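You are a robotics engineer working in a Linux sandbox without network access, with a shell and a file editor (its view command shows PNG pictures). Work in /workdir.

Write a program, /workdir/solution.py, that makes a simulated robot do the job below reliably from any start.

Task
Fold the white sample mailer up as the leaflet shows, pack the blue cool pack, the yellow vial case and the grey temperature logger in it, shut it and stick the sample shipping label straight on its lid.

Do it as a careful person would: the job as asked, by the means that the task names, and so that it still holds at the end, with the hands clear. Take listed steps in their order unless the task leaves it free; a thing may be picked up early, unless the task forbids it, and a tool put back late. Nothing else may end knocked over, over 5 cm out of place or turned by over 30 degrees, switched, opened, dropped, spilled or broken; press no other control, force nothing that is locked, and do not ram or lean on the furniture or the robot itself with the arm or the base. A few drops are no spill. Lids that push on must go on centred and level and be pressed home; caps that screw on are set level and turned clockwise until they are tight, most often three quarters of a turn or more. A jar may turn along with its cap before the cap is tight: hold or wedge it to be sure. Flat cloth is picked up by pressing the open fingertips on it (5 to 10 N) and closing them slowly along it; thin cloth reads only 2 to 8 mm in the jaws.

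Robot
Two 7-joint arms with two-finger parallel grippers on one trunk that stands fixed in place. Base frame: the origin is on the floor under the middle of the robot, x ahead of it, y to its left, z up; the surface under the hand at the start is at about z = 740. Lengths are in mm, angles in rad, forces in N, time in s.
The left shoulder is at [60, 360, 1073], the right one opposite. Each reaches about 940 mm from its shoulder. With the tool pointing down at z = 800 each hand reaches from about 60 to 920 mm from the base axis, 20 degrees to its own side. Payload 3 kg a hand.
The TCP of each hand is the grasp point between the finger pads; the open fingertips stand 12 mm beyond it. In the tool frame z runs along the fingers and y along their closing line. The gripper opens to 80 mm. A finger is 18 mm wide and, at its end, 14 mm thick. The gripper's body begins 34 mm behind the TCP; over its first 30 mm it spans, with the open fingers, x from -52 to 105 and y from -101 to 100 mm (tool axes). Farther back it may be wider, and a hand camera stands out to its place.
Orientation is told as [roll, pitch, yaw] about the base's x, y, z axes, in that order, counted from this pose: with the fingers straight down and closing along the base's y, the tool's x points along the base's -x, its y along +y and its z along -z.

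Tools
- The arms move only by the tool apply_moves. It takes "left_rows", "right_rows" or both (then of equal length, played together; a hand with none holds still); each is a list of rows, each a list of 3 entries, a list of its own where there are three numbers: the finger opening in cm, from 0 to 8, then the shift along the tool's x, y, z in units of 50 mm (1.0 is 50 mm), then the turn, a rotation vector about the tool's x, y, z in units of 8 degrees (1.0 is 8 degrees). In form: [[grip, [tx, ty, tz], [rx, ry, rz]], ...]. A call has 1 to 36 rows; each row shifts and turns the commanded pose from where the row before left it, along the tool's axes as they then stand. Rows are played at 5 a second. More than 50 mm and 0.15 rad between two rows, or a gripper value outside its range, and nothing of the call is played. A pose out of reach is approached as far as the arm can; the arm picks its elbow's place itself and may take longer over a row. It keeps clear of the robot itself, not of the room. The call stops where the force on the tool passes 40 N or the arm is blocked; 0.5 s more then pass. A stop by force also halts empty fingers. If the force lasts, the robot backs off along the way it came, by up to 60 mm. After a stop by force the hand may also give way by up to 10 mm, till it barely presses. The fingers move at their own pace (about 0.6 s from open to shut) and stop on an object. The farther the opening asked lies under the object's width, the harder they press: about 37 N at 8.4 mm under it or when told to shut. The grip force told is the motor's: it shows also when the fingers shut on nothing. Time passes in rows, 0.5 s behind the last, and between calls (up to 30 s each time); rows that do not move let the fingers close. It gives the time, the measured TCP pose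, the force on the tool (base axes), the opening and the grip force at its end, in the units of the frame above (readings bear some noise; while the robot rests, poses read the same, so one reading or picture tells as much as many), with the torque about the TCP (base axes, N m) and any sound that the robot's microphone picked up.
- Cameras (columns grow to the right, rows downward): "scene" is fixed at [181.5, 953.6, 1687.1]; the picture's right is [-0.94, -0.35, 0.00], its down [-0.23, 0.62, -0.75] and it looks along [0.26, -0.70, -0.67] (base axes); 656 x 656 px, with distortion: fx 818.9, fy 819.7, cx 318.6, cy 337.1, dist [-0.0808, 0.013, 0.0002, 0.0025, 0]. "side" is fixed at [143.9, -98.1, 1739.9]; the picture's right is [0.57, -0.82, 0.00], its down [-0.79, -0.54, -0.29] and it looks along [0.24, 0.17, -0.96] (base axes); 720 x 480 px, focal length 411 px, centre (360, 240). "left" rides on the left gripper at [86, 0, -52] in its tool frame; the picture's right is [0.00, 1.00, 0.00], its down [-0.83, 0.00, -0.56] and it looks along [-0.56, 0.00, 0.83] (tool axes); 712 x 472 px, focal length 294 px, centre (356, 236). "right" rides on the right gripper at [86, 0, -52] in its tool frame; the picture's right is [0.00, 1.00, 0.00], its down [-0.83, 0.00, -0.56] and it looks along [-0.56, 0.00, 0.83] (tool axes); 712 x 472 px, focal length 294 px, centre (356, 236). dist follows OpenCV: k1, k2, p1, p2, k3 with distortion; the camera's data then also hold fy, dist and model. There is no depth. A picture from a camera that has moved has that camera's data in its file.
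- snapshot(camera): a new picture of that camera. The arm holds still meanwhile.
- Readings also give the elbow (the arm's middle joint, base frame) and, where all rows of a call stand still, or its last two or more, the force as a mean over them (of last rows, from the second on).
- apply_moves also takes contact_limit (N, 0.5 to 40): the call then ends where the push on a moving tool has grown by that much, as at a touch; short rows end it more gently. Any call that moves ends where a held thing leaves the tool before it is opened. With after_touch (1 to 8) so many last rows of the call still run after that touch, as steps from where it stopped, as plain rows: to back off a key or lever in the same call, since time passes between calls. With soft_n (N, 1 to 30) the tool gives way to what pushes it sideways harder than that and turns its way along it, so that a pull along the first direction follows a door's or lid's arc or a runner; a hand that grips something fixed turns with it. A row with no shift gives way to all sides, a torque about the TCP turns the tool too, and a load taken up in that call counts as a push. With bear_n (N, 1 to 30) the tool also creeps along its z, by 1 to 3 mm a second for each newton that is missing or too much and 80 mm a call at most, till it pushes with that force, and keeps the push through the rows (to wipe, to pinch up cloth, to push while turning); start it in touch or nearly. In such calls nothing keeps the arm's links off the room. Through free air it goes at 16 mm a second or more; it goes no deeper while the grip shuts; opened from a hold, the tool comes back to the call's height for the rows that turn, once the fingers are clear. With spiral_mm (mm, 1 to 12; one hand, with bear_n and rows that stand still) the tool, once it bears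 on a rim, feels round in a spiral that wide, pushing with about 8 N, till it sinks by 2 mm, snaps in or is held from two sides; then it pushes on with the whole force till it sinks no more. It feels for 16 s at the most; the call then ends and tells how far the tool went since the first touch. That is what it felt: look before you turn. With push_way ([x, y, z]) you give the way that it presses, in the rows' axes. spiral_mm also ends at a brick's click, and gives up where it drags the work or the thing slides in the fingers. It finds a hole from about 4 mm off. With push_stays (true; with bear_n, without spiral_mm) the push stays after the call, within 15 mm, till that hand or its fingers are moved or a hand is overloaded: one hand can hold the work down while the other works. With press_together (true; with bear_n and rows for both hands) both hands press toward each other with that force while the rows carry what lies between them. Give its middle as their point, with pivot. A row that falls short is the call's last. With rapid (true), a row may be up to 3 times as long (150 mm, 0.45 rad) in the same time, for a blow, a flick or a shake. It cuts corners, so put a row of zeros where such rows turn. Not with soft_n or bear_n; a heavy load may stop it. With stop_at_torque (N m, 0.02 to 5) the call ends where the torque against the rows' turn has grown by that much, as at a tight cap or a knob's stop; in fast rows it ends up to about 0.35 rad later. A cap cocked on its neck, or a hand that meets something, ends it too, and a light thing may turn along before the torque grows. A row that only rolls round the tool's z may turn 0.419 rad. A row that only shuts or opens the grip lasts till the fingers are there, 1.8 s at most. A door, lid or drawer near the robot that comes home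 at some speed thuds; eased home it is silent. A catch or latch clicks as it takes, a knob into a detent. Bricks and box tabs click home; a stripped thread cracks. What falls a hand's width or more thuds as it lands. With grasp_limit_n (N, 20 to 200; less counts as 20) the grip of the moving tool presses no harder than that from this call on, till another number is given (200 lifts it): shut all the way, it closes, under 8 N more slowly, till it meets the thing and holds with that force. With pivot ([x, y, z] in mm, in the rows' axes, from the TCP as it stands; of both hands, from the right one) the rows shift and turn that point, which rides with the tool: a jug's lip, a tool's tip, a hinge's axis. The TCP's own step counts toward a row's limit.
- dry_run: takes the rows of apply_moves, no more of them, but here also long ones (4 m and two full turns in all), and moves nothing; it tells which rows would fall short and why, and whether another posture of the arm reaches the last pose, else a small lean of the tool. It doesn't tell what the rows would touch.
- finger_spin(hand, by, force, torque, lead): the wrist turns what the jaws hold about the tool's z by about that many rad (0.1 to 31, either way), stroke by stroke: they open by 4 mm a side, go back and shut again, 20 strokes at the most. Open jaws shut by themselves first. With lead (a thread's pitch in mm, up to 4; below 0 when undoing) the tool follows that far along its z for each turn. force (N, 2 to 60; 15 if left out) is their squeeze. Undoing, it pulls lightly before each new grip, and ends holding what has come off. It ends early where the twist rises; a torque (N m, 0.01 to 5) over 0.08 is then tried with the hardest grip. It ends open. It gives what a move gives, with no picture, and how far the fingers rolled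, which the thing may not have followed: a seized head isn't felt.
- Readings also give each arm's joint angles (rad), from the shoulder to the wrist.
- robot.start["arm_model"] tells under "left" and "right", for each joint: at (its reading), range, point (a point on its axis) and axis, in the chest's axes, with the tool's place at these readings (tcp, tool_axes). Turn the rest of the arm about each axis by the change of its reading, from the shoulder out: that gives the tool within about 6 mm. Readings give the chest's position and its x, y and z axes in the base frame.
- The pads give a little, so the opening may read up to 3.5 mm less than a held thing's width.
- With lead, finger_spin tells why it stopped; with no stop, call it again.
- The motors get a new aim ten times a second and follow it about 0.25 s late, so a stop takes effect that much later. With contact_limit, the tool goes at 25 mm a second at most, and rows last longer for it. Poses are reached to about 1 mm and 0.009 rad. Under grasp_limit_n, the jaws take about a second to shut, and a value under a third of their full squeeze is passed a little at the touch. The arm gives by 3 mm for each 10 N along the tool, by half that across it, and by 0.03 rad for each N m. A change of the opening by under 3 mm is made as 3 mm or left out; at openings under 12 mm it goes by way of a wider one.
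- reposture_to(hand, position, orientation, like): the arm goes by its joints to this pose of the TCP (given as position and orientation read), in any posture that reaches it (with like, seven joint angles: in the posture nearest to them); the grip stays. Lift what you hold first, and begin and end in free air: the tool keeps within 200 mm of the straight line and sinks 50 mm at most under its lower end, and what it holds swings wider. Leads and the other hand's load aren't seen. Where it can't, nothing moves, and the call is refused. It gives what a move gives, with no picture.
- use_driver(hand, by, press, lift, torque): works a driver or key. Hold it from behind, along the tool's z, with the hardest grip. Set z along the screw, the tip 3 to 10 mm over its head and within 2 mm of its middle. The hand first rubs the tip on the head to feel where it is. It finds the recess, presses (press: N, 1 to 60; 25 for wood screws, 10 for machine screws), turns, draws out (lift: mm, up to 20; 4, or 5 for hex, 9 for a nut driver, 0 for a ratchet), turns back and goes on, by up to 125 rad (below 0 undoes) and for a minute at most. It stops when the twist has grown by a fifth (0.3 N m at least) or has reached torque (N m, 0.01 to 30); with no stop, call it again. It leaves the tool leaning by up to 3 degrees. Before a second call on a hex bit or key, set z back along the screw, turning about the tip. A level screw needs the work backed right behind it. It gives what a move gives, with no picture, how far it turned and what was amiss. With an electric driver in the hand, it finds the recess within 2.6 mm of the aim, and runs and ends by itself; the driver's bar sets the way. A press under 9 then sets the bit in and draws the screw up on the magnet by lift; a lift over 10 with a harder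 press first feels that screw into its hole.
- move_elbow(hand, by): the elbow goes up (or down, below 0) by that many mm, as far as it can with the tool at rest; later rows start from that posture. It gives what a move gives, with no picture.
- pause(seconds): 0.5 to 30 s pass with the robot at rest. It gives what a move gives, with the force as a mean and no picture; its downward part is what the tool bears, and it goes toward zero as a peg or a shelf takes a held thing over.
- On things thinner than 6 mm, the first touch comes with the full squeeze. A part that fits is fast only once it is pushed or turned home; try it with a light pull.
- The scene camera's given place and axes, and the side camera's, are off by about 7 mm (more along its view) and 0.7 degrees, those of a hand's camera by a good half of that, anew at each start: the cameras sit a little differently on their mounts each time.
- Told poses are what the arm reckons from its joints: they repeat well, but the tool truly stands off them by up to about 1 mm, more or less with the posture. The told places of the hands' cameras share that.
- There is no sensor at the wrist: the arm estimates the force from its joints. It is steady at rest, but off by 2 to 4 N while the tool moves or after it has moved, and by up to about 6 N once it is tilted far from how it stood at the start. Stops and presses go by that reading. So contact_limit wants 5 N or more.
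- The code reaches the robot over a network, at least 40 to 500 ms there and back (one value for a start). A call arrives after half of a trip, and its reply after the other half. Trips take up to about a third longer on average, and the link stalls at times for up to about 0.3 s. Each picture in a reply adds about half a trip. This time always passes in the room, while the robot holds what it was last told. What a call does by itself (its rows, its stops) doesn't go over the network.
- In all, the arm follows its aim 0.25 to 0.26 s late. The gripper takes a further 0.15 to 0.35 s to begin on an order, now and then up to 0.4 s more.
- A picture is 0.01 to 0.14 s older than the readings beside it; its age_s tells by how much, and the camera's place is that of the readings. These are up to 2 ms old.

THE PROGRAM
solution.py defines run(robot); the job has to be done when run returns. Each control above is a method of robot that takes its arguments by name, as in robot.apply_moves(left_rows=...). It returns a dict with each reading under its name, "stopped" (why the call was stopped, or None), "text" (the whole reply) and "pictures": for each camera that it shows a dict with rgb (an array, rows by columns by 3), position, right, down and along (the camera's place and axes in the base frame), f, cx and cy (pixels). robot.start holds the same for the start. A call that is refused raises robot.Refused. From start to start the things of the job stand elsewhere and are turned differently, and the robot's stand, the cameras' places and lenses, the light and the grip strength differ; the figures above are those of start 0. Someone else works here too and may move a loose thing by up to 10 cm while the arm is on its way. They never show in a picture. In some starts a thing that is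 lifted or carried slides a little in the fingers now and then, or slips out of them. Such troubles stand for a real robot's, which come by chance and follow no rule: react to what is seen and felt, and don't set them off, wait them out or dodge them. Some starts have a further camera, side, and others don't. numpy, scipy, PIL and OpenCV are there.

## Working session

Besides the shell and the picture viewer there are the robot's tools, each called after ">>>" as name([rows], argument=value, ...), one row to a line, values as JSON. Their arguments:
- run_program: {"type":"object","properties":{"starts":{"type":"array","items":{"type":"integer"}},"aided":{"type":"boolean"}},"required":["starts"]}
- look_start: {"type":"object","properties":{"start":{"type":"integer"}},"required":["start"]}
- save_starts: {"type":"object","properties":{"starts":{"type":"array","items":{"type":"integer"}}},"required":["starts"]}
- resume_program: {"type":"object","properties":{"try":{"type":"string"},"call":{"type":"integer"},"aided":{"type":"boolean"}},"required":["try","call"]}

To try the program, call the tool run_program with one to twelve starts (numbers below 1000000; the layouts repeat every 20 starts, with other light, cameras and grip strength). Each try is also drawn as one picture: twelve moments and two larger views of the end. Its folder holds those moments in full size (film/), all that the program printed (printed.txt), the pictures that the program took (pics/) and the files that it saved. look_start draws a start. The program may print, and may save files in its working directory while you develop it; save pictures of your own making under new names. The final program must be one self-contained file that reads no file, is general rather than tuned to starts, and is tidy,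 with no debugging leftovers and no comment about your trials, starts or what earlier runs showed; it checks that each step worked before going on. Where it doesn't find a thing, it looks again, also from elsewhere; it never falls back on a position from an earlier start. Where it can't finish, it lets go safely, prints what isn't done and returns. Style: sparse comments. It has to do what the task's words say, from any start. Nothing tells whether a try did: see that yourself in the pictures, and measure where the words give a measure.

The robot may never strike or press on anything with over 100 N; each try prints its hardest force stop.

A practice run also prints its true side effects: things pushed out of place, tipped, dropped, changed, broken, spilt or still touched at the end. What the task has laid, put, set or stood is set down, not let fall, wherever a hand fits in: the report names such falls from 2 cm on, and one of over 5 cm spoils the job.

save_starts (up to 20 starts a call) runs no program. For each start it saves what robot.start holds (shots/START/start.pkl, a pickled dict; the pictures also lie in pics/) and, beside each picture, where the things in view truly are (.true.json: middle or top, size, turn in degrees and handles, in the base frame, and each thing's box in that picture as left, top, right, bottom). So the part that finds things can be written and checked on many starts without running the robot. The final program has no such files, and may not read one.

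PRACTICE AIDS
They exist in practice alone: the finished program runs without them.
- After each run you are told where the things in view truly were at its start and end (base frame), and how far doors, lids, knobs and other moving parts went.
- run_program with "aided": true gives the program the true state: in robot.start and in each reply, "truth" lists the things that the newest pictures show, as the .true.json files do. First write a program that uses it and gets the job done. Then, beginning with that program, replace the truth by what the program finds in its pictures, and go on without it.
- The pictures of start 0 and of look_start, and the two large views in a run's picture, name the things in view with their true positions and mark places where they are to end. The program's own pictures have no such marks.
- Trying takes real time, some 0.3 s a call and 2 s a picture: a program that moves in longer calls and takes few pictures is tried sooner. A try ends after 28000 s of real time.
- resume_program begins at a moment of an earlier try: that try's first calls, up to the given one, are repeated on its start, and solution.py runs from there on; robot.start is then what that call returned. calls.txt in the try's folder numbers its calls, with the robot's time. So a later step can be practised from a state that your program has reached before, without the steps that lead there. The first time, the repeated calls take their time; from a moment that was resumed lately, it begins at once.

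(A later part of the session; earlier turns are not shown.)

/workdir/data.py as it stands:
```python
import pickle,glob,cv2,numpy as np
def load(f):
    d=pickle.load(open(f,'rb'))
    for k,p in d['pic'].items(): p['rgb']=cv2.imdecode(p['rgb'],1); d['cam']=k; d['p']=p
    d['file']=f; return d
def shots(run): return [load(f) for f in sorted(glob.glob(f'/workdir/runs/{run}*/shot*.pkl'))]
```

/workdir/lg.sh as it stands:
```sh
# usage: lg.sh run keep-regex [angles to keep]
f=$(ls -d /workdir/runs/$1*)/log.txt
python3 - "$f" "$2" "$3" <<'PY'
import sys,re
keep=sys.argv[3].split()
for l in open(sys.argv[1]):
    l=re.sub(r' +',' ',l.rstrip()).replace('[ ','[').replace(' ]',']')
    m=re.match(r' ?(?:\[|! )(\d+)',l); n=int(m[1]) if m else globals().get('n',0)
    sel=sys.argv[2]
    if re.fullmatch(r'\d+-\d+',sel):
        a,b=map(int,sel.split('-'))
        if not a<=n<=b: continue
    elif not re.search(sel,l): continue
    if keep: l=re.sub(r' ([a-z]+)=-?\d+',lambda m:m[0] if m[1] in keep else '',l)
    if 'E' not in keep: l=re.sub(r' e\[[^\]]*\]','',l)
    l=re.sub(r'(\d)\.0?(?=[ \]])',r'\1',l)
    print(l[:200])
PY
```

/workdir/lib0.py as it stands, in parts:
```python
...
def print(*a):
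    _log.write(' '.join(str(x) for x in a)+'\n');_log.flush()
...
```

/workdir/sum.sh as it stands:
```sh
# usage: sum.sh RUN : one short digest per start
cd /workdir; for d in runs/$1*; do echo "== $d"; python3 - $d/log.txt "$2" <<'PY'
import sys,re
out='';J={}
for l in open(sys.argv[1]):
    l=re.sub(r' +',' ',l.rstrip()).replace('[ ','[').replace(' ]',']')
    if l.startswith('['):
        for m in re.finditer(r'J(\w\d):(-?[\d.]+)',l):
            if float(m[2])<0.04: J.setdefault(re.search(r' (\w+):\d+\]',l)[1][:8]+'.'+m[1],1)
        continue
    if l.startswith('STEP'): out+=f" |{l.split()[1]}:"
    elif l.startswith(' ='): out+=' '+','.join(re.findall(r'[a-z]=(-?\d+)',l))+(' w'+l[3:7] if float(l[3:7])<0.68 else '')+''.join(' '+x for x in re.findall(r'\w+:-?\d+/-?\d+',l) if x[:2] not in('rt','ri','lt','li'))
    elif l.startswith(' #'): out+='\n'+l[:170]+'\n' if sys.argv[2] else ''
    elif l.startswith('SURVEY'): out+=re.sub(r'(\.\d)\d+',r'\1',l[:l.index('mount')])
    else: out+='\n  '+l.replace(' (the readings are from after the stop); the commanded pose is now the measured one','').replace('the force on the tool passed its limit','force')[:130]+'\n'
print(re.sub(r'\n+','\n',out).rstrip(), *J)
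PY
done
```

>>> run_program(starts=[7,4,11,1], aided=true)

```text
start 7: the program ran to its end; ended at 384 s after 277 calls; force stops 4, the hardest at 40 N; side effects: none; picture: runs/061_start7/film.png
truly, at the start (base frame, mm): white sample mailer middle [423.0, -65.0, 741.0], turned -65.0 degrees; blue cool pack middle [331.0, 261.0, 748.0], turned 144.0 degrees; white sample mailer inside top [427.0, -63.0, 743.0], turned -65.0 degrees; yellow vial case middle [623.0, 226.0, 749.0], turned -119.0 degrees; grey temperature logger middle [459.0, -360.0, 748.0], turned 134.0 degrees; sample shipping label middle [585.0, -297.0, 815.0], turned -121.0 degrees; label feeder middle [622.0, -319.0, 777.0], turned -121.0 degrees; white sample mailer right inner wall middle [503.0, -233.0, 741.0], turned to 0.0 degrees (shut 90.0, open 0.0); white sample mailer right wall top middle [490.0, -205.0, 741.0], turned to 0.0 degrees (shut 90.0, open 0.0); white sample mailer right outer wall middle [476.0, -176.0, 741.0], turned to -0.0 degrees (shut 90.0, open 0.0); white sample mailer right back ear middle [549.0, -132.0, 741.0], turned to 0.0 degrees (shut 90.0, open 0.0); white sample mailer right front ear middle [397.0, -205.0, 741.0], turned to -0.0 degrees (shut 90.0, open 0.0); white sample mailer right lid wing middle [622.0, -85.0, 741.0], turned to 0.0 degrees (shut 90.0, open 0.0); white sample mailer left lid wing middle [533.0, 101.0, 741.0], turned to 0.0 degrees (shut 90.0, open 0.0); mailer leaflet middle [794.0, -6.0, 873.0], turned -91.0 degrees; white sample mailer tuck flap middle [649.0, 42.0, 741.0], turned to -0.0 degrees (shut 90.0, open 0.0)
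truly, at the end (base frame, mm): white sample mailer middle [352.0, 41.0, 742.0], turned -88.0 degrees; blue cool pack middle [394.0, 383.0, 748.0], turned 143.0 degrees; white sample mailer inside top [356.0, 41.0, 743.0], turned -88.0 degrees; yellow vial case middle [615.0, 360.0, 749.0], turned -119.0 degrees; grey temperature logger middle [436.0, -340.0, 748.0], turned 135.0 degrees; sample shipping label middle [585.0, -297.0, 815.0], turned -121.0 degrees; white sample mailer left back ear middle [432.0, 159.0, 742.0], turned to 0.1 degrees (shut 90.0, open 0.0); white sample mailer left outer wall middle [348.0, 163.0, 742.0], turned to 0.1 degrees (shut 90.0, open 0.0); white sample mailer right back ear middle [441.0, -71.0, 742.0], turned to 0.0 degrees (shut 90.0, open 0.0); white sample mailer left wall top middle [347.0, 196.0, 742.0], turned to 0.0 degrees (shut 90.0, open 0.0); white sample mailer right wall top middle [358.0, -114.0, 742.0], turned to -0.0 degrees (shut 90.0, open 0.0); white sample mailer right outer wall middle [357.0, -81.0, 742.0], turned to 0.1 degrees (shut 90.0, open 0.0); white sample mailer left inner wall middle [346.0, 228.0, 742.0], turned to 0.0 degrees (shut 90.0, open 0.0); white sample mailer right inner wall middle [359.0, -145.0, 742.0], turned to -0.0 degrees (shut 90.0, open 0.0); white sample mailer left lid wing middle [519.0, 150.0, 742.0], turned to 0.0 degrees (shut 90.0, open 0.0); white sample mailer right lid wing middle [526.0, -56.0, 742.0], turned to 0.0 degrees (shut 90.0, open 0.0)
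truly, parts that move: white sample mailer right inner wall turns from 90 (shut) to 0 (open) degrees: 0 at the start, 0 to 0 on the way, -0 at the end; white sample mailer right wall top turns from 90 (shut) to 0 (open) degrees: 0 at the start, 0 to 0 on the way, -0 at the end; white sample mailer right outer wall turns from 90 (shut) to 0 (open) degrees: -0 at the start, -0 to 0.1 on the way, 0.1 at the end; white sample mailer right back ear turns from 90 (shut) to 0 (open) degrees: 0 at the start, 0 to 0 on the way, 0 at the end; white sample mailer right front ear turns from 90 (shut) to 0 (open) degrees: -0 at the start, -0.3 to -0 on the way, -0.3 at the end; white sample mailer right lid wing turns from 90 (shut) to 0 (open) degrees: 0 at the start, 0 to 0 on the way, 0 at the end; white sample mailer left lid wing turns from 90 (shut) to 0 (open) degrees: 0 at the start, 0 to 0 on the way, 0 at the end; white sample mailer tuck flap turns from 90 (shut) to 0 (open) degrees: -0 at the start, -0 to -0 on the way, -0 at the end
GIVEUP folding the front wall folding the front wall failed 4 times

start 4: the program ran to its end; ended at 1079 s after 440 calls; force stops 1, the hardest at 40 N; side effects: none; picture: runs/061_start4/film.png
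truly, at the start (base frame, mm): white sample mailer middle [574.0, 122.0, 741.0], turned -81.0 degrees; blue cool pack middle [521.0, 375.0, 748.0], turned -79.0 degrees; white sample mailer inside top [578.0, 123.0, 743.0], turned -81.0 degrees; yellow vial case middle [676.0, 420.0, 749.0], turned -104.0 degrees; grey temperature logger middle [626.0, -238.0, 748.0], turned 97.0 degrees; sample shipping label middle [699.0, -197.0, 815.0], turned -102.0 degrees; white sample mailer left front ear middle [472.0, 222.0, 741.0], turned to -0.0 degrees (shut 90.0, open 0.0); white sample mailer left inner wall middle [544.0, 307.0, 741.0], turned to -0.0 degrees (shut 90.0, open 0.0); white sample mailer left wall top middle [549.0, 275.0, 741.0], turned to -0.0 degrees (shut 90.0, open 0.0); white sample mailer left outer wall middle [554.0, 243.0, 741.0], turned to -0.0 degrees (shut 90.0, open 0.0); label feeder middle [741.0, -206.0, 777.0], turned -102.0 degrees; white sample mailer left back ear middle [639.0, 249.0, 741.0], turned to 0.0 degrees (shut 90.0, open 0.0); white sample mailer right inner wall middle [603.0, -62.0, 741.0], turned to 0.0 degrees (shut 90.0, open 0.0); white sample mailer front wall middle [490.0, 109.0, 741.0], turned to 0.0 degrees (shut 90.0, open 0.0); white sample mailer right wall top middle [598.0, -30.0, 741.0], turned to 0.0 degrees (shut 90.0, open 0.0); white sample mailer right outer wall middle [593.0, 2.0, 741.0], turned to -0.0 degrees (shut 90.0, open 0.0)
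truly, at the end (base frame, mm): white sample mailer middle [553.0, 169.0, 741.0], turned -91.0 degrees; blue cool pack middle [555.0, 208.0, 751.0], turned -1.0 degrees; white sample mailer inside top [557.0, 169.0, 743.0], turned -91.0 degrees; yellow vial case middle [549.0, 122.0, 752.0], turned -1.0 degrees; grey temperature logger middle [548.0, 164.0, 751.0], turned -1.0 degrees; sample shipping label middle [552.0, 148.0, 799.0], turned -92.0 degrees; white sample mailer left wall top middle [555.0, 259.0, 800.0], turned to 89.7 degrees (shut 90.0, open 0.0); white sample mailer right wall top middle [550.0, 79.0, 800.0], turned to 87.9 degrees (shut 90.0, open 0.0); white sample mailer left lid wing middle [555.0, 247.0, 776.0], turned to 99.2 degrees (shut 90.0, open 0.0); white sample mailer right lid wing middle [551.0, 88.0, 776.0], turned to 93.4 degrees (shut 90.0, open 0.0); white sample mailer left outer wall middle [555.0, 262.0, 771.0], turned to 89.5 degrees (shut 90.0, open 0.0); white sample mailer right outer wall middle [550.0, 75.0, 771.0], turned to 89.5 degrees (shut 90.0, open 0.0); white sample mailer left front ear middle [523.0, 260.0, 769.0], turned to 89.5 degrees (shut 90.0, open 0.0); white sample mailer left inner wall middle [555.0, 255.0, 771.0], turned to 89.6 degrees (shut 90.0, open 0.0); white sample mailer right front ear middle [519.0, 79.0, 769.0], turned to 89.5 degrees (shut 90.0, open 0.0); white sample mailer right inner wall middle [551.0, 82.0, 771.0], turned to 91.3 degrees (shut 90.0, open 0.0)
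truly, parts that move: white sample mailer left front ear turns from 90 (shut) to 0 (open) degrees: -0 at the start, -0.4 to 146.1 on the way, 89.5 at the end; white sample mailer left inner wall turns from 90 (shut) to 0 (open) degrees: -0 at the start, -0 to 109.1 on the way, 89.6 at the end; white sample mailer left wall top turns from 90 (shut) to 0 (open) degrees: -0 at the start, -0 to 98.4 on the way, 89.7 at the end; white sample mailer left outer wall turns from 90 (shut) to 0 (open) degrees: -0 at the start, -0 to 90.3 on the way, 89.5 at the end; white sample mailer left back ear turns from 90 (shut) to 0 (open) degrees: 0 at the start, -1.5 to 142.9 on the way, 89.5 at the end; white sample mailer right inner wall turns from 90 (shut) to 0 (open) degrees: 0 at the start, 0 to 111.3 on the way, 91.3 at the end; white sample mailer front wall turns from 90 (shut) to 0 (open) degrees: 0 at the start, 0 to 130.8 on the way, 89.4 at the end; white sample mailer right wall top turns from 90 (shut) to 0 (open) degrees: 0 at the start, -0.2 to 98.9 on the way, 87.9 at the end
DONE

start 11: the program ran to its end; ended at 913 s after 392 calls; force stops 0; side effects: none; picture: runs/061_start11/film.png
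truly, at the start (base frame, mm): white sample mailer middle [461.0, -40.0, 741.0], turned -95.0 degrees; blue cool pack middle [453.0, 276.0, 748.0], turned -2.0 degrees; white sample mailer inside top [465.0, -40.0, 743.0], turned -95.0 degrees; yellow vial case middle [680.0, 150.0, 749.0], turned -160.0 degrees; grey temperature logger middle [466.0, -414.0, 748.0], turned 57.0 degrees; sample shipping label middle [649.0, -354.0, 815.0], turned -106.0 degrees; white sample mailer left back ear middle [553.0, 68.0, 741.0], turned to 0.0 degrees (shut 90.0, open 0.0); white sample mailer left lid wing middle [639.0, 50.0, 741.0], turned to 0.0 degrees (shut 90.0, open 0.0); white sample mailer left inner wall middle [475.0, 146.0, 741.0], turned to 0.0 degrees (shut 90.0, open 0.0); white sample mailer left wall top middle [473.0, 115.0, 741.0], turned to 0.0 degrees (shut 90.0, open 0.0); white sample mailer left outer wall middle [470.0, 82.0, 741.0], turned to -0.0 degrees (shut 90.0, open 0.0); label feeder middle [690.0, -366.0, 777.0], turned -106.0 degrees; white sample mailer right inner wall middle [446.0, -226.0, 741.0], turned to 0.0 degrees (shut 90.0, open 0.0); white sample mailer right wall top middle [448.0, -194.0, 741.0], turned to 0.0 degrees (shut 90.0, open 0.0); white sample mailer right back ear middle [535.0, -161.0, 741.0], turned to 0.0 degrees (shut 90.0, open 0.0); white sample mailer lid middle [630.0, -53.0, 741.0], turned to -0.0 degrees (shut 90.0, open 0.0)
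truly, at the end (base frame, mm): white sample mailer middle [514.0, 25.0, 741.0], turned -90.0 degrees; blue cool pack middle [513.0, 64.0, 751.0], turned 0.0 degrees; white sample mailer inside top [518.0, 25.0, 743.0], turned -90.0 degrees; yellow vial case middle [512.0, -23.0, 752.0], turned 180.0 degrees; grey temperature logger middle [510.0, 20.0, 759.0], turned 0.0 degrees; sample shipping label middle [649.0, -354.0, 815.0], turned -106.0 degrees; white sample mailer right lid wing middle [550.0, -55.0, 855.0], turned to 96.5 degrees (shut 90.0, open 0.0); white sample mailer left lid wing middle [569.0, 128.0, 855.0], turned to 1.3 degrees (shut 90.0, open 0.0); white sample mailer tuck flap middle [570.0, 25.0, 935.0], turned to -0.0 degrees (shut 90.0, open 0.0); white sample mailer right wall top middle [515.0, -66.0, 800.0], turned to 88.5 degrees (shut 90.0, open 0.0); white sample mailer left wall top middle [513.0, 115.0, 800.0], turned to 89.2 degrees (shut 90.0, open 0.0); white sample mailer lid middle [570.0, 25.0, 854.0], turned to -0.1 degrees (shut 90.0, open 0.0); white sample mailer right outer wall middle [515.0, -69.0, 771.0], turned to 89.5 degrees (shut 90.0, open 0.0); white sample mailer left outer wall middle [513.0, 118.0, 771.0], turned to 89.5 degrees (shut 90.0, open 0.0); white sample mailer right inner wall middle [515.0, -62.0, 771.0], turned to 90.8 degrees (shut 90.0, open 0.0); white sample mailer right front ear middle [483.0, -66.0, 769.0], turned to 89.5 degrees (shut 90.0, open 0.0)
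truly, parts that move: white sample mailer left back ear turns from 90 (shut) to 0 (open) degrees: 0 at the start, -1.6 to 146.7 on the way, 89.5 at the end; white sample mailer left lid wing turns from 90 (shut) to 0 (open) degrees: 0 at the start, 0 to 5.8 on the way, 1.3 at the end; white sample mailer left inner wall turns from 90 (shut) to 0 (open) degrees: 0 at the start, 0 to 109.3 on the way, 90.1 at the end; white sample mailer left wall top turns from 90 (shut) to 0 (open) degrees: 0 at the start, 0 to 98.8 on the way, 89.2 at the end; white sample mailer left outer wall turns from 90 (shut) to 0 (open) degrees: -0 at the start, -0 to 90.4 on the way, 89.5 at the end; white sample mailer right inner wall turns from 90 (shut) to 0 (open) degrees: 0 at the start, 0 to 108 on the way, 90.8 at the end; white sample mailer right wall top turns from 90 (shut) to 0 (open) degrees: 0 at the start, -0.2 to 98.6 on the way, 88.5 at the end; white sample mailer right back ear turns from 90 (shut) to 0 (open) degrees: 0 at the start, -1.6 to 144.5 on the way, 89.5 at the end
GIVEUP folding the right wing folding the right wing failed 4 times

start 1: the program ran to its end; ended at 1179 s after 435 calls; force stops 1, the hardest at 42 N; side effects: wm label is still touched; picture: runs/061_start1/film.png
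truly, at the start (base frame, mm): white sample mailer middle [587.0, -76.0, 741.0], turned -67.0 degrees; blue cool pack middle [766.0, 316.0, 748.0], turned -46.0 degrees; white sample mailer inside top [591.0, -74.0, 743.0], turned -67.0 degrees; yellow vial case middle [710.0, 187.0, 749.0], turned -67.0 degrees; grey temperature logger middle [625.0, -384.0, 748.0], turned 77.0 degrees; sample shipping label middle [793.0, -368.0, 815.0], turned -89.0 degrees; white sample mailer right front ear middle [554.0, -214.0, 741.0], turned to -0.0 degrees (shut 90.0, open 0.0); white sample mailer front wall middle [508.0, -109.0, 741.0], turned to 0.0 degrees (shut 90.0, open 0.0); white sample mailer right outer wall middle [634.0, -189.0, 741.0], turned to -0.0 degrees (shut 90.0, open 0.0); white sample mailer right wall top middle [647.0, -219.0, 741.0], turned to 0.0 degrees (shut 90.0, open 0.0); white sample mailer right inner wall middle [659.0, -248.0, 741.0], turned to 0.0 degrees (shut 90.0, open 0.0); white sample mailer left lid wing middle [705.0, 85.0, 741.0], turned to 0.0 degrees (shut 90.0, open 0.0); white sample mailer left back ear middle [621.0, 63.0, 741.0], turned to 0.0 degrees (shut 90.0, open 0.0); white sample mailer left inner wall middle [515.0, 96.0, 741.0], turned to 0.0 degrees (shut 90.0, open 0.0); white sample mailer left wall top middle [527.0, 67.0, 741.0], turned to 0.0 degrees (shut 90.0, open 0.0); white sample mailer left outer wall middle [540.0, 37.0, 741.0], turned to -0.0 degrees (shut 90.0, open 0.0)
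truly, at the end (base frame, mm): white sample mailer middle [542.0, -27.0, 741.0], turned -83.0 degrees; blue cool pack middle [541.0, 11.0, 751.0], turned 7.0 degrees; yellow vial case middle [544.0, -79.0, 752.0], turned 7.0 degrees; grey temperature logger middle [541.0, -36.0, 751.0], turned 7.0 degrees; sample shipping label middle [503.0, -148.0, 918.0], turned -84.0 degrees; white sample mailer left wall top middle [532.0, 62.0, 799.0], turned to 93.8 degrees (shut 90.0, open 0.0); white sample mailer right wall top middle [553.0, -117.0, 800.0], turned to 90.0 degrees (shut 90.0, open 0.0); white sample mailer left lid wing middle [534.0, 50.0, 776.0], turned to 101.0 degrees (shut 90.0, open 0.0); white sample mailer left outer wall middle [531.0, 66.0, 771.0], turned to 89.5 degrees (shut 90.0, open 0.0); white sample mailer right lid wing middle [553.0, -107.0, 776.0], turned to 94.7 degrees (shut 90.0, open 0.0); white sample mailer left front ear middle [500.0, 58.0, 769.0], turned to 89.5 degrees (shut 90.0, open 0.0); white sample mailer right outer wall middle [554.0, -120.0, 771.0], turned to 89.5 degrees (shut 90.0, open 0.0); white sample mailer left inner wall middle [532.0, 58.0, 771.0], turned to 85.5 degrees (shut 90.0, open 0.0); white sample mailer right front ear middle [522.0, -121.0, 769.0], turned to 89.5 degrees (shut 90.0, open 0.0); white sample mailer right inner wall middle [553.0, -113.0, 771.0], turned to 89.3 degrees (shut 90.0, open 0.0); white sample mailer left back ear middle [562.0, 66.0, 769.0], turned to 89.5 degrees (shut 90.0, open 0.0)
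truly, parts that move: white sample mailer right front ear turns from 90 (shut) to 0 (open) degrees: -0 at the start, -0 to 146.4 on the way, 89.5 at the end; white sample mailer front wall turns from 90 (shut) to 0 (open) degrees: 0 at the start, 0 to 121.7 on the way, 89.4 at the end; white sample mailer right outer wall turns from 90 (shut) to 0 (open) degrees: -0 at the start, -0 to 90 on the way, 89.5 at the end; white sample mailer right wall top turns from 90 (shut) to 0 (open) degrees: 0 at the start, -0.2 to 98.7 on the way, 90 at the end; white sample mailer right inner wall turns from 90 (shut) to 0 (open) degrees: 0 at the start, 0 to 104.5 on the way, 89.3 at the end; white sample mailer left lid wing turns from 90 (shut) to 0 (open) degrees: 0 at the start, 0 to 172 on the way, 101 at the end; white sample mailer left back ear turns from 90 (shut) to 0 (open) degrees: 0 at the start, -1.4 to 145.8 on the way, 89.5 at the end; white sample mailer left inner wall turns from 90 (shut) to 0 (open) degrees: 0 at the start, 0 to 109.3 on the way, 85.5 at the end
DONE
```

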